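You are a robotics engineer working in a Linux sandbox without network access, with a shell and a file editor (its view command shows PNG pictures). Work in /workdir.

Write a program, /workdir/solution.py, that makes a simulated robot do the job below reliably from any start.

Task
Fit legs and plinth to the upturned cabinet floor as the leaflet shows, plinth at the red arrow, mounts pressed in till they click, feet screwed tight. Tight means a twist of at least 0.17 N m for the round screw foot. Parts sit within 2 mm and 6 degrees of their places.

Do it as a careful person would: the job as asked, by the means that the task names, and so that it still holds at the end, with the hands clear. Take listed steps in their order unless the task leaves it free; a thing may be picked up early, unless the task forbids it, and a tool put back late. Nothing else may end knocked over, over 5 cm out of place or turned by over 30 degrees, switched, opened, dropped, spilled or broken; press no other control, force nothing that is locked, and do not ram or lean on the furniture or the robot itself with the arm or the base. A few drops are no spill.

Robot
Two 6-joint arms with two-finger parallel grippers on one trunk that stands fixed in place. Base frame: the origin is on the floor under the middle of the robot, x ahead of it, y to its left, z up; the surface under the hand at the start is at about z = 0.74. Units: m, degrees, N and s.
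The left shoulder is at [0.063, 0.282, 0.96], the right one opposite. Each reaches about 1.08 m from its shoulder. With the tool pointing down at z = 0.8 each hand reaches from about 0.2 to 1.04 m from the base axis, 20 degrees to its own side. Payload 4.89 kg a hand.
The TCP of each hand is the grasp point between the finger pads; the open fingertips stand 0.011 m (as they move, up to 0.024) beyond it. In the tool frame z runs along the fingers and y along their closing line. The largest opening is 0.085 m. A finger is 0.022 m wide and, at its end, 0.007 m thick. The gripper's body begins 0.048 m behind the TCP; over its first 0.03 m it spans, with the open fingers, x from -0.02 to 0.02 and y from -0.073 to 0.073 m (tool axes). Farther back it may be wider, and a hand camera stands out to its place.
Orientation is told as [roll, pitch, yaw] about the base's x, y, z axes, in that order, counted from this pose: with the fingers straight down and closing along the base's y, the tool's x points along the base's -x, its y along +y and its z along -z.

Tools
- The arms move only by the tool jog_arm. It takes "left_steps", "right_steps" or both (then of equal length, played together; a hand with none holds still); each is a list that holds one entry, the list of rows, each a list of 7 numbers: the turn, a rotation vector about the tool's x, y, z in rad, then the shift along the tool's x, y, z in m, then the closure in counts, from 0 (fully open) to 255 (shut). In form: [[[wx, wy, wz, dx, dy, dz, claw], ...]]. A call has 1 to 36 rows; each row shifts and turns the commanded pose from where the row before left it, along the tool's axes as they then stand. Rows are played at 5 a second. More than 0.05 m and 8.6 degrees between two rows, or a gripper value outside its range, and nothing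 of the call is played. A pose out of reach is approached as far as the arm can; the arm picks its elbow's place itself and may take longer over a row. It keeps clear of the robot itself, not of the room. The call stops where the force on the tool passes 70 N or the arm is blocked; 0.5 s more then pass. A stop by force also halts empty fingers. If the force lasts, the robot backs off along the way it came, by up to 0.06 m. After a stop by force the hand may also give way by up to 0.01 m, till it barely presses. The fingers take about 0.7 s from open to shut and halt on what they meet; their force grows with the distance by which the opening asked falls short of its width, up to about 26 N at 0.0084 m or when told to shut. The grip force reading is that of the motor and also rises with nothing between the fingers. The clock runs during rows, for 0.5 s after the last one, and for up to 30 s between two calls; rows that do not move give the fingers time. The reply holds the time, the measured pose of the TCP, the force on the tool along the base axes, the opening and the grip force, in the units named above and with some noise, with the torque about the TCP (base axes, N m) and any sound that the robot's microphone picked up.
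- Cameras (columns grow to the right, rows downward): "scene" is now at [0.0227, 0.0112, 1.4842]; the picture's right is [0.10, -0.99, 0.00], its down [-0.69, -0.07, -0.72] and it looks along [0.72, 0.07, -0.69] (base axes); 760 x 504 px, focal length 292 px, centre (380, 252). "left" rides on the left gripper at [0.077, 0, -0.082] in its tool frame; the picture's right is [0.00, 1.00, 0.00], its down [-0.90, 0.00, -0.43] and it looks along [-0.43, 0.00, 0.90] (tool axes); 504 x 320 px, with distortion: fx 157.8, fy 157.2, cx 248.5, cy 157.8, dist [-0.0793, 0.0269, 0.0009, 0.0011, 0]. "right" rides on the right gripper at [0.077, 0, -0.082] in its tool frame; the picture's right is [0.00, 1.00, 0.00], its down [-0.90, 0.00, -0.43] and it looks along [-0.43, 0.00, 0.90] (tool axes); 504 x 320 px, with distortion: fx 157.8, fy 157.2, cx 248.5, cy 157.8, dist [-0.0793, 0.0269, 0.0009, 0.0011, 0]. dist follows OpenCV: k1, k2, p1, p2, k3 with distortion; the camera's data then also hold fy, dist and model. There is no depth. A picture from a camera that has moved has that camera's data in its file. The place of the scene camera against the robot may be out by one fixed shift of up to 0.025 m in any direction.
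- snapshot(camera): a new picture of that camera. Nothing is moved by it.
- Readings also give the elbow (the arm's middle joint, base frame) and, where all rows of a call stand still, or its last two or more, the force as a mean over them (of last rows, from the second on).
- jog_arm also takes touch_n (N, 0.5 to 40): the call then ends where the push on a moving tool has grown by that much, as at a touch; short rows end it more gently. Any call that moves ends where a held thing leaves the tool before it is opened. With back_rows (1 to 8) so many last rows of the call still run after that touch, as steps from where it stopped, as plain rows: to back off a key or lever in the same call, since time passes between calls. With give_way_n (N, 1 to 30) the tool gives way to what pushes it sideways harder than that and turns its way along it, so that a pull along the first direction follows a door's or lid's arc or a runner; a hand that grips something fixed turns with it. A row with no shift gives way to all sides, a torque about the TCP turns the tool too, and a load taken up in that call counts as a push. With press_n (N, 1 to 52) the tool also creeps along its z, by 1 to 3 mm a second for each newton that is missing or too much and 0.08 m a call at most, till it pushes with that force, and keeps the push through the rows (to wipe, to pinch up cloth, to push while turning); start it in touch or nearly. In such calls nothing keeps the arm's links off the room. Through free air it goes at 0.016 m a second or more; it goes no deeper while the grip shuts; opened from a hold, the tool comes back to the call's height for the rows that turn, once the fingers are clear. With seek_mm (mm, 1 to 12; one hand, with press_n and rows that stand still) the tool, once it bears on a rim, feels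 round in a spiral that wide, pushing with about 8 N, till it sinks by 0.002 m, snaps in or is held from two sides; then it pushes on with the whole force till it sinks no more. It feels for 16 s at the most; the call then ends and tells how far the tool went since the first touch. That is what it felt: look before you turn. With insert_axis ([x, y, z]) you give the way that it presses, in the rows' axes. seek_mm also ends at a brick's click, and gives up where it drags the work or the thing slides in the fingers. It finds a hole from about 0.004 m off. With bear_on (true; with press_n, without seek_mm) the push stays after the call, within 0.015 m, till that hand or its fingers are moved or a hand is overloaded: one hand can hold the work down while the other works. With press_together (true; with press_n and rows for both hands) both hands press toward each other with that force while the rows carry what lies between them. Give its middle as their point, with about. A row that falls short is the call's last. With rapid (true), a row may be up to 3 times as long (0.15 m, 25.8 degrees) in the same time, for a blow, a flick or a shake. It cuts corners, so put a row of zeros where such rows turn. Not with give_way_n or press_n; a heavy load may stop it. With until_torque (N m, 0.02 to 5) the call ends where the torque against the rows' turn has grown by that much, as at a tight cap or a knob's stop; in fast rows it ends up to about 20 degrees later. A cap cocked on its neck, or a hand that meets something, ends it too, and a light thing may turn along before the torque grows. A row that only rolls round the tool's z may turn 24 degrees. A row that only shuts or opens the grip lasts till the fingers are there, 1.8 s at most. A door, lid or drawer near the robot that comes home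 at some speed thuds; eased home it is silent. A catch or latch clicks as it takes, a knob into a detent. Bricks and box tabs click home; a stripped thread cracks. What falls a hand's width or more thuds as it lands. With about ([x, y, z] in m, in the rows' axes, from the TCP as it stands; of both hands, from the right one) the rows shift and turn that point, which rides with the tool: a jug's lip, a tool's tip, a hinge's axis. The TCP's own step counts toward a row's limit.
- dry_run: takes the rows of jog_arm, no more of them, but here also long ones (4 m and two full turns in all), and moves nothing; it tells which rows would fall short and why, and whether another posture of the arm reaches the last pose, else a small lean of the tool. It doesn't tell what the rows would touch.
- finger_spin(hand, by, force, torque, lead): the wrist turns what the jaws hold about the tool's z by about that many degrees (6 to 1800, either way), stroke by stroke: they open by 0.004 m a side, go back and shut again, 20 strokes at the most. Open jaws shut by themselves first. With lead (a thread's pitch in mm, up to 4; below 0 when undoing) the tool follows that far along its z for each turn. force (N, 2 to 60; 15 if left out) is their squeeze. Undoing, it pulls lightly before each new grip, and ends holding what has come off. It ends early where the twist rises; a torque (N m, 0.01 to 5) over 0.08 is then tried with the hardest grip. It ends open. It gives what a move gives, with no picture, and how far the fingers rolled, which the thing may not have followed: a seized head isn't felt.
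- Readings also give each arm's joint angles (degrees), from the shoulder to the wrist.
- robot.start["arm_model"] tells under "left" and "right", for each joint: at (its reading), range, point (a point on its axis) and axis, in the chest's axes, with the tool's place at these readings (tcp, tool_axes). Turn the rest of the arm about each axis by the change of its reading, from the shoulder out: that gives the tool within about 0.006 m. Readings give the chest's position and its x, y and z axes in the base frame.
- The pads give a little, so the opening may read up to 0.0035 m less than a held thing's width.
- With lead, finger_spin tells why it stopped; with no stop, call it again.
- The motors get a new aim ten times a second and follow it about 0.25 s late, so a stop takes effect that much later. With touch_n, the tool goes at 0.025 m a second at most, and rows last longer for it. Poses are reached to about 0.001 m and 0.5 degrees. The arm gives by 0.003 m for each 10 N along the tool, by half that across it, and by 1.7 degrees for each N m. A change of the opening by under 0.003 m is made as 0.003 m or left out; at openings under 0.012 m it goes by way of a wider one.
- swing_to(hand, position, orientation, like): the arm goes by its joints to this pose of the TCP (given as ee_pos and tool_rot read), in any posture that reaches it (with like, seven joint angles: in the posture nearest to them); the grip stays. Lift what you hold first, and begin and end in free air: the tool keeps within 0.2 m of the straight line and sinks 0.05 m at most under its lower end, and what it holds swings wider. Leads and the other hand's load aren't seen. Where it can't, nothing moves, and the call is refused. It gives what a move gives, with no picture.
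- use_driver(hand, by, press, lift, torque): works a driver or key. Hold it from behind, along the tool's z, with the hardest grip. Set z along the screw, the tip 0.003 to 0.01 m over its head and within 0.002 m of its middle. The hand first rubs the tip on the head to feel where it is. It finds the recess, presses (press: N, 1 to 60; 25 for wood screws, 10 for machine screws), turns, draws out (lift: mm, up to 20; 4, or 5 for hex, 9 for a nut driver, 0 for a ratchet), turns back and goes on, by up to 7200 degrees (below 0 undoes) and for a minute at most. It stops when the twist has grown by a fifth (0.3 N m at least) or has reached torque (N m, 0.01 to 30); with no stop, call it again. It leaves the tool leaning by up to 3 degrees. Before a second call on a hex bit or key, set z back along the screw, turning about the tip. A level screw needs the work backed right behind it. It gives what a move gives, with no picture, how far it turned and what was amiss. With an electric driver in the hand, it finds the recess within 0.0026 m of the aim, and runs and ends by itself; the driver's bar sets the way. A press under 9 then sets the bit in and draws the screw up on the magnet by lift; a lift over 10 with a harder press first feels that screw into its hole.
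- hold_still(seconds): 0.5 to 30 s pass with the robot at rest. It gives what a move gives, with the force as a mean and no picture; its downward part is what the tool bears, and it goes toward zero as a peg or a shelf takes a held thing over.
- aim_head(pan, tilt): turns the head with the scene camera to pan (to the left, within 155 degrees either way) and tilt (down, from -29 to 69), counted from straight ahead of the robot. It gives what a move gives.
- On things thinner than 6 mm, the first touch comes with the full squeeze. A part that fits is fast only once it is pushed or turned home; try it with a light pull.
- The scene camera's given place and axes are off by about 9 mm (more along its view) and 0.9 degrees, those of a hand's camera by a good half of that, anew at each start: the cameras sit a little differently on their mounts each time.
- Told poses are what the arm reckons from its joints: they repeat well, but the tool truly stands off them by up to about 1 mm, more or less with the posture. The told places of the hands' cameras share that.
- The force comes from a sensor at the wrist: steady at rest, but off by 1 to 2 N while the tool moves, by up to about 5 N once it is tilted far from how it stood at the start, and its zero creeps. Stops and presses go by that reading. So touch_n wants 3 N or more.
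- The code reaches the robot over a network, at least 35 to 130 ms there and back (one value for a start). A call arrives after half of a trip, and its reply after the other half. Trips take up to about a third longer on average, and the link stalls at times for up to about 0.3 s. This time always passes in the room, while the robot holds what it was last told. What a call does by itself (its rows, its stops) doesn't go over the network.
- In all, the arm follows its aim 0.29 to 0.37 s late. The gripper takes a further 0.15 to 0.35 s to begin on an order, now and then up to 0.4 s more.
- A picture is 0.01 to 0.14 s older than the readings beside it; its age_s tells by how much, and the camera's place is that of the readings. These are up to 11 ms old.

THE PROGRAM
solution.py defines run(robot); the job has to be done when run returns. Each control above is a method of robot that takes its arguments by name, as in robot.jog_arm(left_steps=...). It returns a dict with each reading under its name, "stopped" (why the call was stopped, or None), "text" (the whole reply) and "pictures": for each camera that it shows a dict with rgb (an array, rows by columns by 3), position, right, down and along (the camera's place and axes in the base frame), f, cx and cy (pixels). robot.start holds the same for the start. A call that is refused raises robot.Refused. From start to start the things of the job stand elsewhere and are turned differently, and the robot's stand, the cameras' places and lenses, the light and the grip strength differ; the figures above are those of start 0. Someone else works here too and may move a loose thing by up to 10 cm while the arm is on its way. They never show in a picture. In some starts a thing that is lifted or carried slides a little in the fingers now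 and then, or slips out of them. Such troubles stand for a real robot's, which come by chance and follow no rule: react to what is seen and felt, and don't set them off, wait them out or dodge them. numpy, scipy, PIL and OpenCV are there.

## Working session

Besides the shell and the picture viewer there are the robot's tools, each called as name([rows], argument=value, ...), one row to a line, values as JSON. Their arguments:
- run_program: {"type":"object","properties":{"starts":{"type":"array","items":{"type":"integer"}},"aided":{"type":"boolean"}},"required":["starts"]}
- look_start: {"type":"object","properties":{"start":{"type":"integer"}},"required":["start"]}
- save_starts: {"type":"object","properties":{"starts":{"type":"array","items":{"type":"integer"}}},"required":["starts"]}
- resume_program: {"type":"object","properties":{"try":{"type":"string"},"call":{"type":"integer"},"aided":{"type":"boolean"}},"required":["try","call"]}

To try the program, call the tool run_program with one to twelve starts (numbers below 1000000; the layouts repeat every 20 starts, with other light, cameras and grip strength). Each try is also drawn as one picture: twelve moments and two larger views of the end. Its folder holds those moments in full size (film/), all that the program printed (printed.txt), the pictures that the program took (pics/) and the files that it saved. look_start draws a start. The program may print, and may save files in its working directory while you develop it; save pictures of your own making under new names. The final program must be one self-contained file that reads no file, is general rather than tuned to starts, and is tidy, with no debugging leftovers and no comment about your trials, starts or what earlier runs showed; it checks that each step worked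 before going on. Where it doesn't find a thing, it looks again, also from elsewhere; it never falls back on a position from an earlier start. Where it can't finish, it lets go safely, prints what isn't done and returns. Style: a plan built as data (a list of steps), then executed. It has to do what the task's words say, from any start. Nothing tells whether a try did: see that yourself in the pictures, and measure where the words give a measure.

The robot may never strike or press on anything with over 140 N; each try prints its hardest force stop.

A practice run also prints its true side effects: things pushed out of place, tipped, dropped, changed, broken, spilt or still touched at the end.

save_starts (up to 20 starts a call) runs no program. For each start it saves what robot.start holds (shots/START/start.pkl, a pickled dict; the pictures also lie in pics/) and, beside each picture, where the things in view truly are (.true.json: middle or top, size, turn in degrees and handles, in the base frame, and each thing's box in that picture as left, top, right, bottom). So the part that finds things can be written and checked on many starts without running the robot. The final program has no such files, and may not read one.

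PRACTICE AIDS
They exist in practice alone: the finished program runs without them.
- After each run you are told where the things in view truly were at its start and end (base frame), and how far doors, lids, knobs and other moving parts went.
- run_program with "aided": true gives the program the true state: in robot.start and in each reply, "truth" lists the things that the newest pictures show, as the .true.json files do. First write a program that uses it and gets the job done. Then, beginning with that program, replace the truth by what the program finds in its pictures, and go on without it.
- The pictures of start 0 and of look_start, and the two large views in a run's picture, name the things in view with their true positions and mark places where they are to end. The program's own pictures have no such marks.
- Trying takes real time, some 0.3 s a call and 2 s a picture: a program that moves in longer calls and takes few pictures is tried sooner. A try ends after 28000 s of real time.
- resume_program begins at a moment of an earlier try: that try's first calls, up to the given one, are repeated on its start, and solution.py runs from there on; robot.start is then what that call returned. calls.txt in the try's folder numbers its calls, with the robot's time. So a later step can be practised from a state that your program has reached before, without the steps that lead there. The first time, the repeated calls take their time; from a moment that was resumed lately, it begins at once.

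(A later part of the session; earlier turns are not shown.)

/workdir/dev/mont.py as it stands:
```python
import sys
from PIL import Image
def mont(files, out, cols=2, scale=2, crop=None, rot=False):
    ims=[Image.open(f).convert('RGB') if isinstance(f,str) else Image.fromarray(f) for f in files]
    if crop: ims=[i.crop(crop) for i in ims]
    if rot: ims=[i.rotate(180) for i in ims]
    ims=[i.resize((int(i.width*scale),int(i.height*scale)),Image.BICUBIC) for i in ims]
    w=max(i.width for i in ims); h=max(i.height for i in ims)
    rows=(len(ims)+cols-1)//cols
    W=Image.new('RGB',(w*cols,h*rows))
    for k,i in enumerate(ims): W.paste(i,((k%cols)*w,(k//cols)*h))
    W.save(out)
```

```bash
cd /workdir && cut -c1-260 runs/013_start106/log.txt | head -120
```

```text
  69   86.9    update [('plinth', 0.78, 799, -177), ('mount', 0.73, 599, -196), ('mount', 0.67, 604, -290), ('mount', 0.66, 571, 449), ('leg', 0.65, 724, -66), ('mount', 0.57, 597, 605), ('catch', 0.55, 592, -96), ('vent', 0.29, 868, 402), ('foot', 0.52, 694, 
  69   86.9  stock [733.4 132.2 760. ] [  0.    0.  -90.1] [('[733.4 132.2 758.9] [  0.    0.  -90.1]', array([-3.1,  2.4,  6.9])), ('[735.2 130.  760.1] [  0.    0.  -90.2]', array([ 2.2, -3.5, -1.6]))] [(0.41, '[918.9 128.5 741.9] [-0.2  0.1 -4.2]'), (0.47, 
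  69   86.9  FIT mount 4 setbacks 0
  69   86.9      choose right [ 604.4 -290.5  762. ] [-0.1  0.3 92.7] 0.67 (98, -78, 1.2)
  76  126.1      inspect 0.67 [ 604.7 -290.4  761.8] [ 0.7  0.6 92.4] moved 0.4 err [-0.3  0.7  0.3] tilt 1/0 yaw 92/-87.0
  76  126.1      grasp [ 0.   0.  28.3] [  0.   0. -90.] tool [ 605.  -290.1  790.1] [-0.6  0.7  2.4] gap 54
  80  131.7      take, last match 0.56 err [-0.3  0.6  0.2] tilt 1/0 yaw 92/-87.0
  86  141.1      took [ 0.1  0.5 -0.4] [-0.4  0.1 -0.1] F [ 0.2 -0.2  0.5] T [0.03 0.03 0.  ] gap 41.6 want 42.8
  89  144.8      grip 0.31 [-0.3  0.2  0. ] [ 0.  -0.2 -0. ] gap 41.6 err [0.7 0.2 0.3] tilt 1/0 yaw 93/-87.0
  93  152.6      grip 0.35 [ 2.6  0.1 -1.6] [0.1 1.6 0.1] gap 41.6 err [-2.  -0.2  1. ] tilt 2/1 yaw 90/-90.0
  96  154.9      grip 0.31 [ 0.3 -0.1 -0. ] [-0.5  1.2 -0.2] gap 41.6 err [-2.   0.1  1.1] tilt 2/2 yaw 90/-90.0
  96  154.9    seat 0.67 [ 0.3 -0.5  0. ] yaw 0.1 tool right [658.1  32.8 849.3] [ 0.4 -1.3 -0. ]
 102  160.7      grip 0.38 [-3.   0.2  2.3] [ 0.2 -2.3  0.2] gap 41.6 err [ 1.1  0.5 -0.5] tilt 2/3 yaw 90/-90.0
 107  170.3        >> jog_arm {'touch_n': 38} ['heard: snap', "stopped in row 24 (right hand): the force on the tool changed by as much as was asked; the commanded pose now lies on the row's line, as far along as the tool got"]
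 107  170.3      push [ -0.   -0.  -38.8] 38 short 20.8 F [-0.3 -0.6  2.4] T [ 0.05 -0.04 -0.01] gap 41.6 [ 0.4 -0.7 -0.9] [ 0.  -0.2  0.4]
 110  172.4      grip 0.46 [ 0.3 -0.  -0.3] [ 0.1  1.5 -0.1] gap 41.6 err [ 0.5  0.1 -0.8] tilt 2/0 yaw 90/-90.0
 110  172.4    inserted -0.6
 114  178.2    measure 0.47 [ 0.3  0.3 -0.6] [ 0.9 -0.2  0.3] err [-0.   0.  -0.8] tilt 1/0 yaw 90/-90.0
 114  178.2  FIT mount 3 setbacks 0
 114  178.2      choose right [ 599.9 -196.5  761.9] [  0.1  -0.  -87.5] 0.73 (-98, -78, 1.2)
 121  189.5      inspect 0.61 [ 599.8 -196.6  761.7] [ -1.   -0.5 -87.7] moved 0.1 err [-0.1  0.4  0.2] tilt 1/0 yaw -88/-87.0
 121  189.5      grasp [ 0.   0.  28.3] [  0.   0. -90.] tool [ 600.3 -196.3  790. ] [-0.5  1.   2.3] gap 54
 125  195.2      take, last match 0.62 err [-0.2  0.4  0.1] tilt 1/0 yaw -88/-87.0
 131  204.6      took [ 0.2  0.2 -0.5] [-0.2  0.  -0. ] F [-0.1 -0.5  0.5] T [ 0.03  0.   -0.02] gap 41.6 want 42.8
 134  208.3      grip 0.31 [-0.9  0.2 -0.2] [ 0.1 -0.2 -0.4] gap 41.6 err [0.7 0.3 0. ] tilt 1/0 yaw -87/-87.0
 138  216.7      grip 0.54 [0.  0.2 0.6] [-0.4 -0.  -0. ] gap 41.6 err [ 0.6  0.5 -0.1] tilt 1/1 yaw -90/-90.0
 138  216.7    seat 0.59 [-0.4 -0.3  0. ] yaw 0.0 tool right [656.9 229.  849.1] [ 0.2  0.2 -0.2]
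 144  222.6      grip 0.43 [ 0.  -0.2  0. ] [-0.   0.8 -0.1] gap 41.6 err [-0.2  0.7  0.2] tilt 1/1 yaw -90/-90.0
 149  232.9        >> jog_arm {'touch_n': 38} ['heard: snap', "stopped in row 25 (right hand): the force on the tool changed by as much as was asked; the commanded pose now lies on the row's line, as far along as the tool got"]
 149  232.9      push [ -0.   -0.  -39.3] 38 short 20.7 F [-0.8 -1.1  2.2] T [0.   0.02 0.02] gap 41.6 [-0.3  0.7 -0.7] [0.3 0.3 0.1]
 152  235.0      grip 0.50 [ 0.1 -0.  -0.2] [0.  1.7 0. ] gap 41.6 err [ 0.7  0.2 -0.8] tilt 1/0 yaw -90/-90.0
 152  235.0    inserted -0.6
 156  240.9    measure 0.57 [-0.3 -0.1 -0.2] [-0.7  0.2 -0.2] err [ 0.1  0.3 -0.4] tilt 1/0 yaw -90/-90.0
 156  240.9  FIT mount 2 setbacks 0
 156  240.9      choose left [572.9 449.8 756.4] [  -0.4   14.8 -179.9] 0.66 (-98, 92, 1.2)
 164  255.7      inspect 0.69 [573.2 449.7 755.9] [  -0.    15.4 -179.4] moved 0.5 err [-1.5  1.7 -0.8] tilt 15/14 yaw -179/-179.0
 164  255.7      grasp [ 0.   0.  28.3] [  0.   0. -90.] tool [565.7 449.6 783.2] [ 15.4   0.  -89.4] gap 54
 169  264.5      take, last match 0.62 err [-1.5  1.7 -0.7] tilt 15/14 yaw -179/-179.0
 175  273.9      took [ 0.8 -0.6 -0.4] [-0.  -0.   0.1] F [-0.3  0.3  0.6] T [-0.06 -0.04 -0.01] gap 41.6 want 42.8
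 178  277.6      grip 0.55 [-0.8 -0.8 -0.4] [ 0.8 -0.8 -0. ] gap 41.6 err [-1.3  1.9 -0.5] tilt 14/15 yaw -179/-179.0
 182  285.7      grip 0.36 [ 1.1  1.6 -1.3] [2.4 0.6 3.3] gap 41.6 err [-3.6  1.4  0.5] tilt 3/1 yaw -93/-90.0
 185  288.3      grip 0.51 [-1.8  0.5  1.4] [-1.2 -0.9 -2.3] gap 41.6 err [-1.1  1.7 -1.4] tilt 2/3 yaw -88/-87.0
 185  288.3    seat 0.77 [-0.1  0.2  0. ] yaw -0.1 tool left [826.5 228.9 846. ] [3.6 0.  3.2]
 191  294.2      grip 0.52 [ 0.3  0.5 -0.1] [-0.5  0.3 -0.3] gap 41.6 err [-1.3  2.2 -0.2] tilt 1/2 yaw -90/-89.0
 196  303.7        >> jog_arm {'touch_n': 38} ['heard: snap', "stopped in row 24 (left hand): the force on the tool changed by as much as was asked; the commanded pose now lies on the row's line, as far along as the tool got"]
 196  303.7      push [ -0.   -0.  -38.9] 38 short 19.8 F [-5.4  1.2  4.9] T [-0.18 -0.07  0.05] gap 41.6 [ 0.1  0.2 -0.6] [ 0.2 -0.3  0.1]
 199  305.8      grip 0.49 [ 0.   0.  -0.5] [-0.5 -0.7 -0.5] gap 41.6 err [-1.1  2.  -1.4] tilt 1/0 yaw -90/-89.0
 199  305.8    inserted 0.0
 203  311.9    measure 0.67 [ 0.3  0.  -0.9] [-0.7  0.4  0.6] err [-1.4  1.9 -2.3] tilt 1/0 yaw -90/-89.0
 203  311.9  FIT mount 1 setbacks 0
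 203  311.9      choose left [598.1 602.  752. ] [  29.     0.8 -175.8] 0.57 (98, 92, 1.2)
 210  322.8      inspect 0.66 [597.3 601.7 752. ] [  30.2   -0.5 -176.8] moved 0.7 err [-1.9  1.  -0.4] tilt 30/29 yaw -177/-176.0
 210  322.8      grasp [ 0.  -1.6 28.2] [  0.   7. -90.] tool [596.8 614.5 777.1] [ -0.5 -23.2 -86.5] gap 54
 215  331.6      take, last match 0.47 err [-1.8  0.9 -0.8] tilt 30/29 yaw -177/-176.0
 221  340.9      took [-0.3  0.4 -0.2] [-0.1 -0.2  0. ] F [-0.7 -1.6 -1. ] T [ 0.12 -0.15  0.08] gap 41.6 want 42.8
 224  344.6      grip 0.35 [ 0.9 -0.1  0.5] [-1.2 -9.8  0.6] gap 41.6 err [-1.   0.9 -0.7] tilt 41/29 yaw -177/-176.0
 228  354.7      grip 0.33 [-1.7 -0.  -0.8] [-1.6 -5.6 -1.6] gap 41.6 err [-0.6  1.2  0.2] tilt 6/11 yaw 91/91.0
 231  356.9      grip 0.31 [ 0.2 -0.3  0.1] [-0.1 -0.1 -0.2] gap 41.6 err [-0.4  1.4 -0.2] tilt 0/17 yaw 90/90.0
 231  356.9    seat 0.63 [0.7 0.8 0. ] yaw -0.0 tool left [819.9  33.8 847.2] [ -3.6  22.3 178.5]
 237  362.8      grip 0.35 [ 1.3 -0.5 -1.1] [ 0.9 17.8 -0.5] gap 41.6 err [0.1 1.6 1.3] tilt 18/17 yaw 90/90.0
 242  371.7      push [ -0.   -0.  -39.2] 38 short 34.3 F [-1.2  0.   3.1] T [-0.07 -0.01 -0.02] gap 41.6 [-0.4 -1.6 12.9] [-0.2  0.4  0.1]
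 243  375.5      push [ -0.   -0.  -34.9] 38 short 34.7 F [ 1.8 -0.6  3.2] T [-0.02 -0.08  0.03] gap 41.6 [-0.4 -1.9 12.7] [-0.1  0.5 -0. ]
 246  377.6      grip 0.43 [-2.3 -0.2  1.4] [ 1.5 -3.8  1.2] gap 41.6 err [-0.9  1.6 -1.1] tilt 4/4 yaw 89/89.0
 247  379.0      push [0.  0.  5.6] 30 short 0.0 F [ 0.1  0.3 -0.1] T [-0.06  0.   -0.01] gap 41.6 [ 0.3  2.5 15. ] [ 3.8 -1.7 -1. ]
 252  388.7        >> jog_arm {'touch_n': 38} ['heard: snap', "stopped in row 24 (left hand): the force on the tool changed by as much as was asked; the commanded pose now lies on the row's line, as far along as the tool got"]
 252  388.7      push [ -0.   -0.  -38.4] 38 short 20.2 F [-3.9 -2.2  2.4] T [-0.19 -0.07  0.  ] gap 41.6 [-1.4 -0.2 -0.1] [-0.1  0.2 -0.4]
 255  390.8      grip 0.48 [ 0.4 -0.1 -0.3] [ 0.5 -0.2  0.4] gap 41.6 err [-0.6  1.6 -1.1] tilt 0/0 yaw 89/89.0
 255  390.8    inserted 0.3
 259  396.9    measure 0.66 [-0.9  0.2 -0.9] [-0.6 -0.2 -0.7] err [-1.4  1.9 -2.4] tilt 1/0 yaw 89/89.0
 259  396.9  FIT leg 4 setbacks 0
 259  396.9      choose left [723.9 -66.3 769.1] [0.  2.6 2.8] 0.65 (-98, -78, 27.3)
 266  410.6      inspect 0.45 [722.9 -63.7 768.1] [-0.2  2.4  2.4] moved 3.0 err [-1.2  2.4 -1.3] tilt 2/3 yaw 2/-177.0
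 266  410.6      grasp [ 0.   0.  49.9] [  0.   0. -90.] tool [725.  -63.5 818. ] [-0.2  2.4  2.4] gap 39
 270  416.4      take, last match 0.54 err [-1.2  2.3 -1.3] tilt 3/3 yaw 2/-177.0
 273  422.1      took [ 0.6 -0.1  0.4] [-0.  -0.1 -0.2] F [-0.1 -0.1  0.3] T [ 0.   -0.01  0.  ] gap 28.0 want 27.8
 276  425.8      grip 0.45 [-1.6  1.1 -0. ] [0.7 0.3 2.6] gap 28.0 err [-0.   1.5 -1.5] tilt 3/3 yaw -0/-177.0
 279  431.2      grip 0.42 [-0.4  0.4  0.8] [-0.4  0.5 -1. ] gap 28.0 err [-0.7  1.9 -1.9] tilt 1/1 yaw 1/-177.0
 279  431.2    seat 0.53 [ 0.1 -0.6  0. ] yaw -0.0 tool left [654.3 229.7 904.2] [ 1.  -0.2  2.6]
 285  437.0      grip 0.41 [0.9 0.2 2.9] [ 0.3  3.7 -0.3] gap 28.0 err [-1.3  2.5 -5.2] tilt 3/1 yaw 0/-178.0
 290  446.0      push [ -0.   -0.  -32.7] 10 short 4.2 F [-3.1 -0.5  1.1] T [-0.02  0.28 -0.12] gap 28.0 [-1.2  0.1 -3.1] [-0.2  0.6 -0.6]
 293  448.1      grip 0.49 [-0.4 -0.  -2.9] [-0.7 -3.8 -0.4] gap 28.0 err [-0.1  2.  -2.3] tilt 3/4 yaw -0/-179.0
 293  448.1    inserted -0.1
 297  453.7    measure 0.65 [ 0.3  0.3 -1. ] [0.3 0.4 1.2] err [-1.9  2.  -2.2] tilt 0/0 yaw 1/-180.0
 297  453.7  FIT leg 3 setbacks 0
 297  453.7      choose left [820.2 497.5 767.4] [-0.2  0.2 61.1] 0.50 (98, -78, 27.3)
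 304  464.4      inspect 0.63 [820.3 498.  767.6] [ 0.1  0.1 60.2] moved 0.5 err [-1.6  2.  -0.8] tilt 0/0 yaw 60/151.0
 304  464.4      grasp [ 0.   0.  49.9] [  0.   0. -90.] tool [820.4 498.  817.4] [ -0.1   0.1 -29.8] gap 39
 308  471.0      take, last match 0.56 err [-1.6  1.9 -0.8] tilt 0/0 yaw 60/151.0
 314  479.6      took [ 0.2 -0.5  0.6] [-0.2  0.4  0.3] F [ 0.1 -0.9  0. ] T [ 0.14 -0.02  0.  ] gap 28.0 want 27.8
 317  483.3      grip 0.51 [-1.8  0.5 -0.1] [0.5 0.1 0.7] gap 28.0 err [-0.5  1.3 -2. ] tilt 1/0 yaw 59/150.0
 320  490.5      grip 0.44 [-0.7  1.   1.2] [-0.1  0.8  0.5] gap 28.0 err [-0.1  2.4 -2.6] tilt 1/0 yaw 90/-179.0
 320  490.5    seat 0.61 [ 0.4 -0.3  0. ] yaw 0.0 tool left [655.6  34.5 903.7] [0.5 0.2 0.9]
 326  496.3      grip 0.47 [-0.2 -0.  -0.2] [-0.  -0.1 -1.1] gap 28.0 err [-0.2  2.1 -2.8] tilt 1/2 yaw 91/-179.0
 331  505.4      push [ -0.   -0.  -33.3] 10 short 4.6 F [ 0.2 -1.   1.1] T [ 0.13  0.05 -0.01] gap 28.0 [-0.1 -1.1 -2. ] [ 0.1  0.1 -0.1]
 334  507.5      grip 0.51 [ 0.3  0.2 -1.5] [-0.2 -1.  -0.7] gap 28.0 err [-0.6  2.2 -1.7] tilt 1/1 yaw 91/180.0
 334  507.5    inserted -0.5
 338  513.4    measure 0.63 [-0.1 -0.2 -1.5] [0.7 0.2 0.3] err [-0.9  2.  -2.7] tilt 1/0 yaw 90/180.0
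 338  513.4  FIT leg 2 setbacks 0
 338  513.4      SURVEY
 404  594.5        update [('plinth', 0.78, 799, -177), ('catch', 0.55, 592, -96), ('vent', 0.29, 868, 402), ('foot', 0.52, 694, 441), ('catch', 0.45, 623, 351)] missing ['leg', 'leg', 'foot', 'foot', 'foot']
 404  594.5      !! fetch no leg is to be found
 404  594.5  RECOVER
 406  606.5  FIT leg 2 setbacks 1
 406  606.5      SURVEY
 476  694.1        update [('plinth', 0.78, 799, -177), ('catch', 0.55, 592, -96), ('vent', 0.29, 868, 402), ('foot', 0.52, 694, 441), ('catch', 0.45, 623, 351), ('leg', 0.29, 1125, -549), ('foot', 0.25, 1104, -460)] missing ['leg', 'foot', 'foot']
 476  694.1  Traceback (most recent call last):
  File "solution.py", line 1861, in run
    else: _run(robot)
          ~~~~^^^^^^^
  File "solution.py", line 1755, in run
    seats.remove(job.persist(job.fit, step, seats))
                 ~~~~~~~~~~~^^^^^^^^^^^^^^^^^^^^^^
  File "solution.py", line 1715, in persist
    return action(*arguments)
  File "solution.py", line 1806, in g
    try: r = f(self, *a, **k)
             ~^^^^^^^^^^^^^^^
  File "solution.py", line 1673, in fit
    arm, seat = self.fetch(step, seats)
                ~~~~~~~~~~^^^^^^^^^^^^^
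```

```bash
cd /workdir && for s in 106 115 107 101; do grep -m2 -E "update|stock" runs/013_start$s/log.txt; done; echo; cut -c1-230 runs/013_start101/log.txt | sed -n 3,150p
```

```text
  69   86.9    update [('plinth', 0.78, 799, -177), ('mount', 0.73, 599, -196), ('mount', 0.67, 604, -290), ('mount', 0.66, 571, 449), ('leg', 0.65, 724, -66), ('mount', 0.57, 597, 605), ('catch', 0.55, 592, -96), ('vent', 0.29, 868, 402), ('foot', 0.52, 694, 441), ('leg', 0.5, 820, 497), ('catch', 0.45, 623, 351)] missing ['leg', 'leg', 'foot', 'foot', 'foot']
  69   86.9  stock [733.4 132.2 760. ] [  0.    0.  -90.1] [('[733.4 132.2 758.9] [  0.    0.  -90.1]', array([-3.1,  2.4,  6.9])), ('[735.2 130.  760.1] [  0.    0.  -90.2]', array([ 2.2, -3.5, -1.6]))] [(0.41, '[918.9 128.5 741.9] [-0.2  0.1 -4.2]'), (0.47, '[723.3 441.5 748.3] [ 0.1  0.1 -0.1]'), (0.33, '[ 697.1 -181.7  748.9] [-0.  -0.   2.9]')]
  69   85.2    update [('vent', 0.45, 774, 401), ('mount', 0.66, 593, -196), ('mount', 0.65, 520, 532), ('mount', 0.65, 511, 426), ('foot', 0.64, 701, 410), ('catch', 0.62, 522, 350), ('catch', 0.61, 597, -96), ('mount', 0.61, 624, -290), ('plinth', 0.58, 793, -199), ('foot', 0.57, 826, 465), ('foot', 0.57, 711, -330), ('leg', 0.38, 623, 374)] missing ['leg', 'leg', 'leg', 'foot']
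  69   85.2  stock [685.8 131.2 760. ] [  0.   0. -90.] [('[685.8 131.2 760.1] [  0.   0. -90.]', array([ 3. , -0.7, -8.6])), ('[685.3 129.2 760. ] [  0.   0. -90.]', array([-3.2,  0.1,  5.8]))] [(0.67, '[875.9 110.1 743.5] [-0.1  0.2  4. ]'), (0.61, '[675.8 440.9 749. ] [-0.1  0.1 -0. ]'), (0.4, '[ 691.5 -193.2  749.1] [-0.2  0.  -3.6]')]
  69   86.6    update [('mount', 0.65, 629, -357), ('vent', 0.36, 896, 297), ('mount', 0.6, 646, -456), ('mount', 0.59, 571, 301), ('mount', 0.58, 574, 415), ('plinth', 0.58, 829, -339), ('leg', 0.47, 681, 213), ('foot', 0.46, 697, 417), ('foot', 0.46, 696, 322), ('catch', 0.45, 572, 210), ('leg', 0.44, 776, 319), ('foot', 0.44, 743, -495), ('catch', 0.37, 605, -289)] missing ['leg', 'leg', 'foot']
  69   86.6  stock [736.9 -21.  760. ] [  0.    0.  -90.4] [('[736.9 -21.  760.4] [  0.    0.  -90.4]', array([ 0.9,  8.2, -8.8])), ('[734.9 -20.8 759.9] [  0.    0.  -89.9]', array([-3.8,  8. , -0.9]))] [(0.51, '[919.1 -93.1 744.6] [-0.1  0.2 -1.9]'), (0.51, '[726.9 288.7 749.5] [-0.  -0.  -0.3]'), (0.39, '[ 727.3 -333.3  749. ] [-0.2 -0.  -3.5]')]
  69   87.1    update [('mount', 0.57, 515, 373), ('mount', 0.55, 607, 535), ('plinth', 0.54, 825, -253), ('vent', 0.29, 773, 347), ('mount', 0.5, 581, -218), ('catch', 0.43, 511, 291), ('leg', 0.42, 907, 396), ('foot', 0.39, 674, 455), ('foot', 0.38, 704, 538), ('mount', 0.37, 503, -330), ('foot', 0.37, 686, -393), ('catch', 0.34, 570, -144), ('leg', 0.31, 716, -126), ('leg', 0.28, 724, 297)] missing ['leg', 'foot']
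  69   87.1  stock [707.5  74.8 760. ] [  0.    0.  -91.7] [('[707.5  74.8 760.3] [  0.    0.  -91.7]', array([-3.2,  2.9, -6.2])), ('[707.5  76.4 760.7] [  0.    0.  -91.9]', array([ 0.4, -0.3, -0. ]))] [(0.41, '[876.4  78.2 742. ] [-0.1  0.1 -0.5]'), (0.48, '[675.3 388.1 749.2] [ 0.1 -0.1 -0.1]'), (0.38, '[ 669.4 -235.8  749.5] [-0.2 -0.1 -0.6]')]

  69   87.1  FIT mount 4 setbacks 0
  69   87.1      choose right [ 581.6 -218.7  761.8] [  0.9   0.3 -56.6] 0.50 (98, 92, 1.2)
  76  126.2      inspect 0.49 [ 581.3 -218.7  762.2] [  0.3  -0.5 -57.1] moved 0.5 err [0.3 0.3 0.7] tilt 1/0 yaw -57/-56.0
  76  126.2      grasp [ 0.   0.  28.3] [  0.   0. -90.] tool [ 581.1 -218.6  790.5] [-0.5 -0.3 32.9] gap 54
  80  132.9      take, last match 0.39 err [0.3 0.2 0.4] tilt 0/0 yaw -57/-56.0
  86  141.0      took [-0.3  0.3 -0.5] [-0.  -0.5  0.1] F [-0.7  0.5  1. ] T [-0.07 -0.08  0.01] gap 41.5 want 42.8
  89  144.7      grip 0.20 [ 3.1  0.4 -2.1] [ 0.   4.2 -0.2] gap 41.5 err [-1.6 -0.7  1.9] tilt 4/0 yaw -57/-57.0
  93  151.8      grip 0.50 [-2.1  0.2  2.4] [ 0.  -1.3  0.2] gap 41.5 err [-0.1  0.4  0.6] tilt 1/4 yaw -92/-91.0
  96  154.1      grip 0.49 [-0.5 -0.1 -0.1] [-0.3 -2.   0.1] gap 41.5 err [ 0.6  0.3 -0.2] tilt 2/2 yaw -92/-91.0
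  96  154.1    seat 0.64 [1.5 0.5 0. ] yaw 0.1 tool right [795.9 -24.2 851.8] [-0.  -3.1 -2. ]
 102  159.7      grip 0.40 [ 0.5 -0.2 -0.7] [ 0.2 -0.3 -0.3] gap 41.5 err [-0.3 -0.1  0.6] tilt 0/0 yaw -92/-91.0
 107  170.1        >> jog_arm {'touch_n': 38} ['heard: snap', "stopped in row 25 (right hand): the force on the tool changed by as much as was asked; the commanded pose now lies on the row's line, as far along as the tool got"]
 107  170.1      push [ -0.   -0.  -38.6] 38 short 20.5 F [-5.2 -0.4  4.8] T [-0.03  0.01  0.01] gap 41.5 [-0.2 -0.3 -1.8] [-0.3 -0.1  0.3]
 110  172.2      grip 0.42 [ 1.  -0.1 -2.6] [ 0.9 -1.3  0.5] gap 41.5 err [-0.7  0.   1.1] tilt 1/0 yaw -92/-91.0
 110  172.2    inserted 0.7
 114  178.3    measure 0.50 [-0.1 -0.1 -2.4] [0.  0.1 0.3] err [ 0.5 -0.1 -2.1] tilt 0/0 yaw -92/-91.0
 114  178.3  FIT mount 3 setbacks 0
 114  178.3      choose left [516.8 373.5 756.1] [ -0.1  13.2 175.6] 0.57 (-98, -78, 1.2)
 122  193.4      inspect 0.51 [517.1 373.4 756.2] [ -0.7  13.7 174.9] moved 0.4 err [ 0.6 -1.6 -0.5] tilt 14/13 yaw 175/176.0
 122  193.4      grasp [ 0.   0.  28.3] [  0.   0. -90.] tool [510.4 373.6 783.7] [-13.7  -0.6  85.1] gap 54
 127  199.8      take, last match 0.39 err [ 0.6 -1.6 -0.5] tilt 14/13 yaw 175/176.0
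 133  208.5      took [ 0.7  0.5 -0.9] [-0.2  0.   0.4] F [-0.1  0.9  0.2] T [-0.13 -0.04 -0.02] gap 41.5 want 42.8
 136  212.2      grip 0.29 [0.4 0.1 2.2] [ 0.4  5.1 -0.2] gap 41.5 err [ 0.  -1.5 -1.3] tilt 15/13 yaw 175/176.0
 140  220.1      grip 0.34 [-2.9 -0.9  2.4] [-0.5  0.7 -0.6] gap 41.5 err [ 1.1 -0.3 -3.6] tilt 1/6 yaw 89/89.0
 143  222.3      grip 0.34 [ 0.1 -0.1 -0.3] [ 0.8 -0.3  0.5] gap 41.5 err [ 1.2 -0.8 -3.5] tilt 1/6 yaw 88/89.0
 143  222.3    seat 0.49 [-0.7 -1.1  0. ] yaw 0.0 tool left [626.4 175.4 854.3] [-0.2 -5.4 -2.4]
 149  228.1      grip 0.31 [-0.8  0.   0.2] [-0.3 -0.5 -0.5] gap 41.5 err [ 1.6 -0.5 -3.9] tilt 1/7 yaw 89/89.0
 154  236.6      push [ -0.   -0.  -38.3] 38 short 23.0 F [-0.3  1.4  0.6] T [-0.08  0.05  0.  ] gap 41.5 [ 0.9 -1.3  1.2] [-0.   0.3  0.1]
 155  240.6      push [ -0.   -0.  -23.2] 38 short 18.1 F [0.8 0.3 5.4] T [0.01 0.16 0.02] gap 41.5 [ 1.1 -1.5 -4. ] [0.9 0.4 0.2]
 158  242.6      grip 0.38 [ 0.6 -0.7 -3.2] [0.4 0.1 0.8] gap 41.5 err [ 1.4 -1.6 -3. ] tilt 1/4 yaw 88/89.0
 159  244.4      push [ 0.   0.  17.9] 30 short 0.0 F [ 0.   0.7 -0.8] T [-0.08 -0.02 -0.02] gap 41.5 [-0.4  0.7 15.6] [ 0.5  0.7 -0.7]
 164  253.8      push [ -0.   -0.  -38.7] 38 short 19.5 F [0.6 0.7 3.2] T [-0.06  0.13 -0.04] gap 41.5 [ 0.1 -0.2 -0.5] [ 0.3  0.5 -0.5]
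 167  255.8      grip 0.29 [ 2.3  0.  -0.9] [-0.2  3.2 -1.6] gap 41.5 err [-1.5 -1.7 -1.8] tilt 3/4 yaw 90/89.0
 168  258.0      push [ 0.   0.  16.8] 30 short 0.0 F [ 0.2  0.2 -0.8] T [-0.01  0.02 -0.02] gap 41.5 [ 0.   3.6 15. ] [3.  0.3 1.7]
 173  265.7      push [ -0.   -0.  -39.8] 38 short 29.1 F [-2.   1.6  4.6] T [-0.11  0.12 -0.01] gap 41.5 [-1.2 -0.6  8.4] [-0.5  0.4  0.2]
 174  268.8      push [ -0.   -0.  -30.4] 38 short 30.4 F [-0.4  0.2  3.6] T [-0.01  0.01 -0.03] gap 41.5 [-1.3 -0.8  8.4] [-0.3  0.4  0.1]
 177  270.8      grip 0.33 [-2.7  0.4  1.8] [ 0.5 -3.   1.8] gap 41.5 err [ 2.4 -1.  -3. ] tilt 3/8 yaw 86/88.0
 178  272.1      push [ 0.  0. 10.] 30 short 0.0 F [-0.1  0.4 -0.9] T [-0.05 -0.03 -0.02] gap 41.5 [-1.2 -4.  16.5] [-3.3  0.8 -1.9]
 183  280.1      push [ -0.   -0.  -38.7] 38 short 19.3 F [-0.6 -0.4  3.9] T [-0.1   0.15 -0.06] gap 41.5 [ 0.7 -0.2 -1.9] [ 0.5  0.3 -0.3]
 186  282.2      grip 0.34 [-0.4 -0.1  1. ] [-0.1  1.6  0.3] gap 41.5 err [ 2.6 -1.4 -3.7] tilt 2/3 yaw 88/89.0
 187  283.9      push [ 0.   0.  19.7] 30 short 0.0 F [ 0.2  0.9 -0.8] T [-0.1   0.01 -0.01] gap 41.5 [ 1.3 -1.  15.7] [ 1.8  0.2 -0.4]
 192  293.5      push [ -0.   -0.  -38.5] 38 short 18.2 F [0.1 0.3 3.1] T [ 0.    0.11 -0.07] gap 41.5 [ 0.5 -0.7 -2.4] [ 0.4  0.7 -0.6]
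 195  295.5      grip 0.30 [-3.   0.6  2.2] [-0.7 -2.3  1.3] gap 41.5 err [ 5.7 -0.9 -6.1] tilt 2/4 yaw 87/89.0
 196  297.8      push [ 0.   0.  21.1] 30 short 0.0 F [ 0.1  0.4 -0.7] T [-0.05  0.   -0.02] gap 41.5 [ 2.3 -4.9 16. ] [-2.1 -0.1 -1.7]
 201  306.0      push [ -0.   -0.  -39.3] 38 short 26.4 F [-1.4  0.5  4.5] T [-0.06 -0.07  0.  ] gap 41.5 [-0.1 -1.5  4.8] [-0.2  0.1 -0.1]
 202  309.1      push [ -0.   -0.  -26.8] 38 short 26.8 F [-1.1  0.7  5.2] T [-0.08  0.    0.01] gap 41.5 [-0.3 -2.   4.8] [ 0.1 -0.2  0.3]
 205  311.1      grip 0.37 [ 2.5 -0.2 -0.5] [ 0.   2.7 -1. ] gap 41.5 err [ 3.3 -0.6 -4.9] tilt 3/2 yaw 90/91.0
 206  312.7      push [ 0.   0.  11.9] 30 short 0.0 F [-0.1  0.6 -0.8] T [-0.05 -0.04 -0.02] gap 41.5 [-1.   1.8 16.4] [2.7 0.1 1.3]
 211  321.0      push [ -0.   -0.  -39.1] 38 short 26.4 F [-1.3  0.5  4.3] T [-0.08 -0.01 -0.02] gap 41.5 [-1.8  0.9  5.2] [-0.1  0.4  0.3]
 212  324.1      push [ -0.   -0.  -27.2] 38 short 27.0 F [1.2 0.8 4.6] T [-0.11 -0.11 -0.01] gap 41.5 [-1.6 -0.3  5. ] [-0.3  0.3  0.4]
 215  326.2      grip 0.35 [-0.2 -0.1  0. ] [0.2 0.1 0. ] gap 41.5 err [ 3.2 -0.6 -6. ] tilt 0/5 yaw 89/90.0
 216  327.7      push [ 0.  0. 12.] 30 short 0.0 F [-0.2  0.6 -0.9] T [-0.08 -0.05 -0.01] gap 41.5 [-1.8  0.5 16.2] [0.1 0.5 0.3]
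 221  337.1      push [ -0.   -0.  -39.6] 38 short 18.2 F [-0.3 -2.6  3.3] T [-0.08  0.12 -0.09] gap 41.5 [ 1.3 -1.6 -3.1] [ 0.6  0.5 -0.6]
 224  339.2      grip 0.35 [-3.3  0.4  0.4] [-0.9 -5.3  0.4] gap 41.5 err [ 6.7 -0.2 -5. ] tilt 5/5 yaw 88/89.0
 225  341.4      push [ 0.  0. 20.] 30 short 0.0 F [-0.2  0.9 -0.5] T [-0.13 -0.04 -0.02] gap 41.5 [ 4.2 -4.2 15. ] [-5.  -1.  -0.3]
 225  341.4      !! insert the mount does not go in
 225  341.4  RECOVER
 227  344.6    push [ 0.  0. 30.] 15 short 0.0 F [-0.1  0.4 -0.7] T [-0.04 -0.03 -0.02] gap 41.5 [ 4.1 -4.1 44.6] [-5.  -1.  -0.3]
 228  345.8  FIT mount 3 setbacks 1
 230  346.9      grip 0.36 [ 2.2 -0.1 -0.4] [ 0.3  3.6 -0.7] gap 41.5 err [ 4.2 -1.2 -5.4] tilt 2/5 yaw 89/89.0
 233  349.5      grip 0.37 [ 1.4 -0.6 -2.1] [ 0.2 -0.7 -0.2] gap 41.5 err [ 2.4 -1.2 -3.1] tilt 1/3 yaw 88/88.0
 233  349.5    seat 0.49 [-2.5 -0.5  0. ] yaw 0.3 tool left [628.3 178.5 853. ] [-0.5 -5.4 -1.8]
 239  355.3      grip 0.34 [ 0.3 -0.1 -0.5] [0.5 0.4 0.4] gap 41.5 err [ 2.3 -1.7 -2.8] tilt 1/3 yaw 88/89.0
 243  362.6      push [ -0.   -0.  -39.1] 38 short 26.3 F [3.5 0.  1.4] T [-0.07 -0.1  -0.07] gap 41.5 [ 0.2 -0.4  6.6] [-0.3 -0.1  0. ]
 244  365.4      push [ -0.   -0.  -28.6] 38 short 20.7 F [2.7 0.7 3.5] T [-0.05  0.01  0.  ] gap 41.5 [ 0.8 -1.8 -1.3] [-0.1 -0.3 -0.1]
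 247  367.5      grip 0.39 [-3.7  1.   2.1] [-0.5 -3.9  0.1] gap 41.5 err [ 6.1 -0.8 -4.9] tilt 4/3 yaw 88/89.0
 248  369.7      push [ 0.   0.  19.9] 30 short 0.0 F [ 0.   0.9 -0.3] T [-0.11 -0.01 -0.04] gap 41.5 [ 1.7 -3.2 15.9] [-3.8 -0.8 -0.1]
 253  377.8      push [ -0.   -0.  -39.8] 38 short 27.1 F [ 0.2 -0.5  2.1] T [ 0.04 -0.03  0.  ] gap 41.5 [-0.4  1.   5.6] [-0.1  0.4 -0.3]
 254  381.0      push [ -0.   -0.  -27.6] 38 short 27.5 F [0.9 0.6 1.9] T [-0.05  0.    0.01] gap 41.5 [-0.4  0.9  5.6] [-0.5  0.2 -0.3]
 257  383.2      grip 0.42 [ 3.7 -0.9 -2.2] [-0.7  4.2 -1.1] gap 41.5 err [ 2.  -0.6 -3.3] tilt 4/1 yaw 89/89.0
 258  384.5      push [0.  0.  9.3] 30 short 0.0 F [ 0.2  0.2 -0.3] T [-0.04  0.03 -0.02] gap 41.5 [-1.4  5.4 15.6] [ 4.3 -0.3  0.8]
 263  392.8        >> jog_arm {'touch_n': 38} ['heard: snap', "stopped in row 20 (left hand): the force on the tool changed by as much as was asked; the commanded pose now lies on the row's line, as far along as the tool got"]
 263  392.8      push [ -0.   -0.  -39.3] 38 short 18.3 F [1.4 3.9 1.5] T [0.   0.36 0.03] gap 41.5 [ 0.6 -0.2 -2.7] [ 0.  -0.3  0.7]
 266  394.8      grip 0.33 [ 3.1 -0.2 -0.5] [ 0.1  6.9 -1.5] gap 41.5 err [-1.  -1.  -2.5] tilt 7/0 yaw 91/89.0
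 266  394.8    inserted -2.4
 270  401.4    measure 0.48 [ 0.3  0.7 -2.5] [0.8 0.1 0.1] err [ 1.3 -1.  -2.5] tilt 1/0 yaw 89/89.0
 270  401.4  FIT mount 2 setbacks 0
 270  401.4      choose left [605.2 533.7 756.2] [ 23.6  13.6 105.4] 0.55 (98, -78, 1.2)
 277  412.1      inspect 0.51 [604.7 533.9 757. ] [ 23.5  14.1 105.5] moved 1.0 err [-0.2 -1.   0.8] tilt 27/27 yaw 105/105.0
 277  412.1      grasp [ 0.   1.6 28.2] [  0.  -7. -90.] tool [612.4 542.7 782.7] [-14.7  16.   11.3] gap 54
 282  418.8      take, last match 0.64 err [-0.2 -1.1  1. ] tilt 28/27 yaw 105/105.0
 288  427.3      took [ 0.5 -0.1 -0.1] [ 0.3  0.4 -0.3] F [ 0.   1.4 -0.2] T [-0.23  0.    0.04] gap 41.5 want 42.8
 291  431.0      grip 0.49 [-0.8 -1.1  1.4] [-1.2  2.5 -0.8] gap 41.5 err [-0.3 -1.3 -0.4] tilt 30/27 yaw 105/105.0
 295  440.0      grip 0.47 [-2.1 -0.1  1.4] [ 0.7 -1.5  0.6] gap 41.5 err [ 1.9 -1.  -2.2] tilt 2/3 yaw 87/87.0
 295  440.0    seat 0.36 [-1.2 -0.6  0. ] yaw -0.2 tool left [624.2 -15.7 853.6] [-1.8 -9.1 -2.9]
 301  445.6      grip 0.40 [-0.1 -0.   0.7] [0.6 1.7 1.1] gap 41.5 err [ 2.  -1.6 -2.8] tilt 2/2 yaw 87/88.0
 306  455.2        >> jog_arm {'touch_n': 38} ['heard: snap', "stopped in row 25 (left hand): the force on the tool changed by as much as was asked; the commanded pose now lies on the row's line, as far along as the tool got"]
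 306  455.2      push [ -0.   -0.  -39.1] 38 short 20.8 F [ 4.7 -0.8  1.4] T [-0.04  0.3  -0.05] gap 41.5 [ 0.7 -2.2 -3.2] [ 0.4 -0.  -0.2]
 309  457.2      grip 0.33 [ 0.5 -0.3 -1.8] [ 0.   1.3 -1.9] gap 41.5 err [ 1.4 -1.  -1.4] tilt 2/0 yaw 90/89.0
 309  457.2    inserted -1.4
 313  464.4    measure 0.47 [ 0.2  0.1 -2. ] [0.8 0.3 0.4] err [ 1.3 -1.2 -2. ] tilt 1/0 yaw 89/89.0
 313  464.4  FIT mount 1 setbacks 0
 313  464.4      choose right [ 509.6 -331.5  763.2] [  95.6   -1.3 -101.2] 0.37 (-98, 92, 1.2)
 314  468.6        !! travel the arm did not get through: None
 314  468.6  RECOVER
 316  470.8  FIT mount 1 setbacks 1
 316  470.8      choose right [ 509.6 -331.5  763.2] [  95.6   -1.3 -101.2] 0.37 (-98, 92, 1.2)
 323  480.4      inspect 0.33 [ 512.5 -332.2  766.2] [165.9  73.  -24.1] moved 3.7 err [3.4 0.8 1.3] tilt 106/96 yaw -24/-100.0
 323  480.4      grasp [12.4  0.  -1.3] [180.  75. 180.] tool [ 510.5 -330.9  778.4] [ -4.1  -1.5 -10.5] gap 57
 328  486.5      take, last match 0.21 err [3.5 0.6 1.1] tilt 107/96 yaw -25/-100.0
 333  492.5        push [  0.9  -4.3 -54.8] 7 short 23.7 F [0.1 0.4 3.2] T [-0.13  0.03  0.  ] gap 57.6 
 334  493.6        !! take the fingers did not get round the part
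 334  493.6  RECOVER
 337  498.0    SEARCH
 350  513.8      update [('plinth', 0.54, 825, -253), ('vent', 0.29, 773, 347), ('catch', 0.43, 511, 291), ('leg', 0.42, 907, 396), ('foot', 0.39, 674, 455), ('foot', 0.38, 704, 538), ('mount', 0.33, 506, -331), ('foot', 0.37, 686
 350  513.8  FIT mount 1 setbacks 2
 350  513.8      choose right [ 512.6 -332.5  766. ] [165.7  72.7 -24.7] 0.33 (-98, 92, 1.2)
 357  526.9      inspect 0.36 [ 510.1 -333.2  764.2] [  98.5   -3.1 -101.1] moved 2.9 err [0.8 0.  0.3] tilt 98/96 yaw -101/-99.0
 357  526.9      grasp [  0.  -10.6  -0.8] [180.  75.  90.] tool [ 509.5 -332.5  774.8] [ -3.1   6.5 -11.5] gap 67
 362  533.0      take, last match 0.45 err [1.5 0.2 1.5] tilt 101/96 yaw -100/-99.0
 368  541.5      took [-0.3 -0.2 -1. ] [-0.2 -0.1 -0.2] F [-0.1  0.3  0.2] T [-0.03  0.01  0.01] gap 56.9 want 55.6
 371  545.1      grip 0.21 [ 4.3  0.  -3.2] [ 1.7  2.2 -2. ] gap 56.9 err [-1.6  0.1  6. ] tilt 99/96 yaw -98/-99.0
 371  545.1      HAND_OVER
 374  551.6        grip 0.35 [-2.1  0.4  6.2] [-3.2  5.1  1.9] gap 56.9 err [ 0.5 -0.1  0.6] tilt 46/48 yaw -158/-158.0
 377  554.4        grip 0.38 [-0.2  0.3 -0.3] [-0.8  0.1 -0.7] gap 56.9 err [ 1.1 -0.   0.1] tilt 48/51 yaw 179/179.0
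 379  560.6        take, last match 0.38 err [ 1.1 -0.   0.1] tilt 48/51 yaw 179/179.0
 385  569.1        took [ 0.1 -0.5 -0.9] [0.1 0.4 0.2] F [ 1.2  3.7 -1.2] T [-0.23  0.05 -0.01] gap 42.0 want 42.8
 390  578.2      grip 0.44 [ 0.7  0.3 -1.8] [-0.6  0.1  0.8] gap 42.0 err [ 1.8 -0.1  1.7] tilt 49/50 yaw 178/179.0
 394  585.4      grip 0.37 [-1.3 -1.1  1.4] [-0.2  0.5 -1.1] gap 42.0 err [ 0.7 -0.8  0.5] tilt 1/2 yaw 89/89.0
 394  585.4    seat 0.66 [-4.   1.9  0. ] yaw 0.4 tool left [804.7 171.4 846.9] [-0.5  0.6 58.5]
 400  591.3      grip 0.24 [0.5 0.1 0.3] [0.1 1.3 0.7] gap 42.0 err [-0.1 -1.6  0.1] tilt 1/1 yaw 88/89.0
 405  601.0        >> jog_arm {'touch_n': 38} ['heard: snap', "stopped in row 24 (left hand): the force on the tool changed by as much as was asked; the commanded pose now lies on the row's line, as far along as the tool got"]
 405  601.0      push [ -0.  -0. -39.] 38 short 18.6 F [-4.2  3.9  2.8] T [-0.08  0.01 -0.03] gap 41.5 [ 0.4  0.7 -1.2] [ 0.3 -0.4  0.1]
 408  603.0      grip 0.19 [-9.6  0.3  6.5] [  2.1 -10.    0.3] gap 41.5 err [ 4.5  7.8 -7.4] tilt 10/0 yaw 89/89.0
 408  603.0    inserted -7.3
 412  609.2    measure 0.50 [-0.   0.3 -1.7] [0.5 0.7 0.1] err [ 0.1 -1.  -1.7] tilt 1/0 yaw 89/89.0
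 412  609.2  FIT leg 4 setbacks 0
 412  609.2      choose left [723.2 297.4 763.3] [ 4.2  0.1 83.7] 0.28 (-98, 92, 27.3)
 419  621.9      inspect 0.45 [724.4 298.9 768.9] [-0.  -0.7 84.5] moved 5.9 err [ 0.4 -1.3  0.5] tilt 1/0 yaw 85/85.0
 419  621.9      grasp [ 0.   0.  49.9] [  0.   0. -90.] tool [724.3 298.4 818.8] [ 0.7 -0.  -5.5] gap 39
 423  627.6      take, last match 0.46 err [ 0.4 -1.5  0.5] tilt 0/0 yaw 85/85.0
 429  635.9      took [-0.2 -0.6 -0.5] [0.4 0.1 0.1] F [-0.4  0.4  0.8] T [ 0.   -0.06 -0.01] gap 28.1 want 27.8
 432  639.6      grip 0.48 [-0.7 -1.   1.7] [-0.1  0.3 -1.3] gap 28.1 err [ 1.1 -0.9 -1.2] tilt 0/0 yaw 86/85.0
 435  643.6      grip 0.49 [-0.7 -0.2  0.8] [0.2 0.1 0.8] gap 28.1 err [ 2.5 -0.9 -2.2] tilt 1/1 yaw 87/86.0
 435  643.6    seat 0.27 [2.1 1.  0. ] yaw 0.1 tool left [804.3 173.  906.5] [-1.   0.2 -3.7]
 441  649.2      grip 0.41 [ 0.9 -0.3 -0.8] [0.2 0.3 0.7] gap 28.1 err [ 1.4 -1.1 -0.7] tilt 0/1 yaw 88/88.0
 443  653.5      push [ -0.   -0.  -33.1] 10 short 24.0 F [0.1 0.3 0.8] T [-0.07 -0.01 -0.01] gap 28.1 [-0.   0.3 17.5] [ 0.1  0.1 -0.2]
 444  655.2      push [ -0.   -0.  -25.5] 10 short 25.5 F [0.  0.3 1.5] T [-0.07 -0.02 -0.01] gap 28.1 [-0.   0.3 17.5] [ 0.1  0.1 -0.2]
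 447  657.2      grip 0.42 [-1.3 -0.2  2.1] [ 1.8 14.   0.7] gap 28.1 err [ 2.4 -1.2 -3.4] tilt 14/1 yaw 88/88.0
 448  659.2      push [0.  0.  8.9] 30 short 0.0 F [ 0.   0.6 -0.8] T [-0.08 -0.01 -0.02] gap 28.1 [-0.6  3.7 25. ] [14.2  1.9 -0.4]
 453  666.3      push [ -0.  -0. -33.] 10 short 22.9 F [-0.9  0.5  1.2] T [-0.08 -0.11 -0.02] gap 28.1 [-0.7  0.1 15.1] [ 0.1  0.2 -0. ]
 454  668.0      push [ -0.   -0.  -23.1] 10 short 23.0 F [-0.6  0.5  1.1] T [-0.07 -0.05 -0.02] gap 28.1 [-0.9  0.3 15.1] [-0.2  0.3  0. ]
 457  670.0      grip 0.38 [-0.9  0.  -0.9] [-0.4 -5.5  0.9] gap 28.1 err [ 3.5 -1.8 -0.8] tilt 5/15 yaw 87/89.0
 458  671.3      push [0.  0.  8.9] 30 short 0.0 F [-0.1  0.5 -1. ] T [-0.06 -0.05 -0.02] gap 28.1 [-0.4 -2.3 24.7] [-5.2 -0.4 -0.9]
 460  675.3      push [ -0.   -0.  -32.8] 10 short 22.9 F [-0.5  0.3  1.5] T [-0.07 -0.08 -0.02] gap 28.1 [-1.6 -0.  15.6] [-0.2  0.1  0.1]
 461  677.0      push [ -0.   -0.  -23.6] 10 short 23.6 F [-0.4  0.4  1.5] T [-0.07 -0.08 -0.03] gap 28.1 [-1.6  0.2 15.6] [-0.2  0.1  0.1]
 464  679.0      grip 0.33 [ 0.1  0.  -0.1] [-1.4  0.   0.2] gap 28.1 err [ 4.  -1.5 -2.1] tilt 1/10 yaw 88/90.0
 465  680.3      push [0.  0.  9.3] 30 short 0.0 F [-0.7  0.3 -1.6] T [-0.01 -0.13 -0.03] gap 28.1 [-1.   0.4 24.9] [-0.  -1.3  0.1]
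```

```bash
cd /workdir && cat dev/lib.py dev/t_det.py dev/t_sift.py; ls runs/013_start106 | head -60; ls runs/013_start106/pics | head
```

```text
import glob, pickle, sys, time
sys.path.insert(0,'/workdir/dev')
from mont import mont
for _f in sorted(glob.glob('/workdir/dev/m[0-9]_*.py')):
    exec(compile(open(_f).read(), _f, 'exec'), globals())
def overlay(view, parts, others=None, sc=3, box=None, gamma=.8, col=(255,0,255)):
    im=view.picture['rgb']
    if box is None: box=(0,0,im.shape[1],im.shape[0])
    x0,y0,w,h=box
    im=cv2.warpAffine(im,np.array([[sc,0,-x0*sc],[0,sc,-y0*sc]],float),(int(w*sc),int(h*sc)),flags=cv2.INTER_CUBIC)
    im=(255*(im/255.)**gamma).astype(np.uint8)
    for p in parts:
        e,o,_=visible(p.shape,p.pose,view,[q for q in (parts if others is None else others) if q is not p])
        for q in (view.project(apply(p.pose,p.shape.points[e]))-(x0,y0))*sc:
            cv2.circle(im,(int(round(q[0])),int(round(q[1]))),1 if sc>2.5 else 0,col,-1)
    return im[::-1,::-1].copy() if view.tool is not None else im
def closeup(view, part, w=90, sc=4, others=(), h=None, **k):
    h=h or w
    c=np.round(view.project(part.middle))
    return overlay(view,[part],others,sc,(c[0]-w/2,c[1]-h/2,w,h),**k)
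def pp(T): return '%s %s'%(np.round(T[:3,3]*1e3,1),np.round(Rotation.from_matrix(T[:3,:3]).as_euler('xyz',degrees=True),1))

def toolT(s):
    T=np.eye(4); T[:3,:3]=s['R']; T[:3,3]=s['p']; return T

NAMES={'green plinth':PLINTH,'grey leg mount':MOUNT,'orange plinth catch':CATCH,'round screw foot':FOOT,'silver plinth vent':VENT,'square black leg':LEG}
def load(n,tags=('survey',)):
    d=pickle.load(open(f'/workdir/data/s{n}.pkl','rb')); cal=pickle.load(open('/workdir/data/cal.pkl','rb'))[n]
    V={side:[View(s,cal[side][0],cal[side][2],toolT(s),s['gap']) for s in d['shots'] if s['side']==side and s['tag'] in tags] for side in cal}
    return V,cal,[t for t in d['truth'] if t['name'] in NAMES]
exec(open('/workdir/dev/lib.py').read())
for n in map(int,sys.argv[1:]):
    V,cal,T=load(n,('survey','cal')); res={}
    F=cal['left'][1]
    for side,s in (('left',1),('right',-1)):
        t0=time.time()
        C=likely_parts([MOUNT,LEG,CATCH,FOOT,VENT,PLINTH],V[side],F[:3,3]+(0.02,s*0.32,0),(0.35,0.34),[])
        res[side]=[(p.shape.name,p.pose,p.score) for p in C]; print(n,side,'%.1f'%(time.time()-t0),flush=True)
    pickle.dump(res,open(f'/workdir/data/cand{n}.pkl','wb'))
exec(open('/workdir/dev/lib.py').read())
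SH={s.name:s for s in (MOUNT,LEG,CATCH,FOOT,VENT,PLINTH)}
B=pickle.load(open('/workdir/data/boards.pkl','rb')); W={}
cal=pickle.load(open('/workdir/data/cal.pkl','rb'))
for n in range(100,120):
    T=[t for t in pickle.load(open(f'/workdir/data/s{n}.pkl','rb'))['truth'] if t['name'] in NAMES]
    res=pickle.load(open(f'/workdir/data/cand{n}.pkl','rb'))
    C=[Part(SH[a],b,c) for s in res for a,b,c in res[s]]
    known=[Part(FLOOR,cal[n]['left'][1]),Part(LEAFLET,B[n]['leaflet']),Part(TRAYS[0],B[n]['left']),Part(TRAYS[1],B[n]['right'])]
    S=sift(C,[MOUNT,LEG,FOOT]*4+[CATCH]*2+[VENT,PLINTH],known); W[n]=[(p.shape.name,p.pose,p.score) for p in S]
    hit=set(); out=[]
    for p in S:
        dd=[norm(p.middle-t['centre']) if NAMES[t['name']] is p.shape else 9 for t in T]; k=int(np.argmin(dd))
        tilt=angle(p.pose[:3,2],UP); dy=(heading(p.pose)-T[k]['yaw']+180)%360-180
        if dd[k]<.015: hit.add(k)
        if p.shape is CATCH and dd[k]<.006 or (p.shape is FOOT and dd[k]>.05 and p.score>.35): continue
        if dd[k]>.006 or abs(tilt-T[k]['tilt'])>7 or (p.shape in(PLINTH,CATCH) and abs(dy)>8): out.append('   %s %.2f %s off %.1f tilt %.0f/%.0f dyaw %.0f'%(p.shape.name,p.score,np.round(p.middle*1e3),dd[k]*1e3,tilt,T[k]['tilt'],dy))
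    rest=sift(C,[MOUNT,LEG,FOOT,CATCH,VENT,PLINTH],known+S)
    print(n,len(S),len(T),'min',[round(float(min([p.score for p in S if p.shape.name==s]+[9])),2) for s in SH],'next',[(p.shape.name,round(float(p.score),2)) for p in rest])
    for o in out: print(o)
    for k,t in enumerate(T):
        if k not in hit: print('   MISSED',t['name'],t['centre'],t['yaw'],t['tilt'],[(p.shape.name,round(float(p.score),2)) for p in C if norm(p.middle-t['centre'])<.02 and p.shape is NAMES[t['name']]])
pickle.dump(W,open('/workdir/data/worlds.pkl','wb'))
calls.txt
dbg_0076_inspect.jpg
dbg_0089_grip.jpg
dbg_0093_grip.jpg
dbg_0096_grip.jpg
dbg_0096_seat.jpg
dbg_0102_grip.jpg
dbg_0110_grip.jpg
dbg_0114_measure.jpg
dbg_0121_inspect.jpg
dbg_0134_grip.jpg
dbg_0138_grip.jpg
dbg_0138_seat.jpg
dbg_0144_grip.jpg
dbg_0152_grip.jpg
dbg_0156_measure.jpg
dbg_0164_inspect.jpg
dbg_0178_grip.jpg
dbg_0182_grip.jpg
dbg_0185_grip.jpg
dbg_0185_seat.jpg
dbg_0191_grip.jpg
dbg_0199_grip.jpg
dbg_0203_measure.jpg
dbg_0210_inspect.jpg
dbg_0224_grip.jpg
dbg_0228_grip.jpg
dbg_0231_grip.jpg
dbg_0231_seat.jpg
dbg_0237_grip.jpg
dbg_0246_grip.jpg
dbg_0255_grip.jpg
dbg_0259_measure.jpg
dbg_0266_inspect.jpg
dbg_0276_grip.jpg
dbg_0279_grip.jpg
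dbg_0279_seat.jpg
dbg_0285_grip.jpg
dbg_0293_grip.jpg
dbg_0297_measure.jpg
dbg_0304_inspect.jpg
dbg_0317_grip.jpg
dbg_0320_grip.jpg
dbg_0320_seat.jpg
dbg_0326_grip.jpg
dbg_0334_grip.jpg
dbg_0338_measure.jpg
film
film.png
log.txt
pics
printed.txt
solution.py
state_0069.pkl
state_0114.pkl
state_0156.pkl
state_0203.pkl
state_0259.pkl
state_0297.pkl
state_0338.pkl
000_left.json
000_left.png
000_right.json
000_right.png
000_scene.json
000_scene.png
001_scene.json
001_scene.png
006_left.json
006_left.png
```

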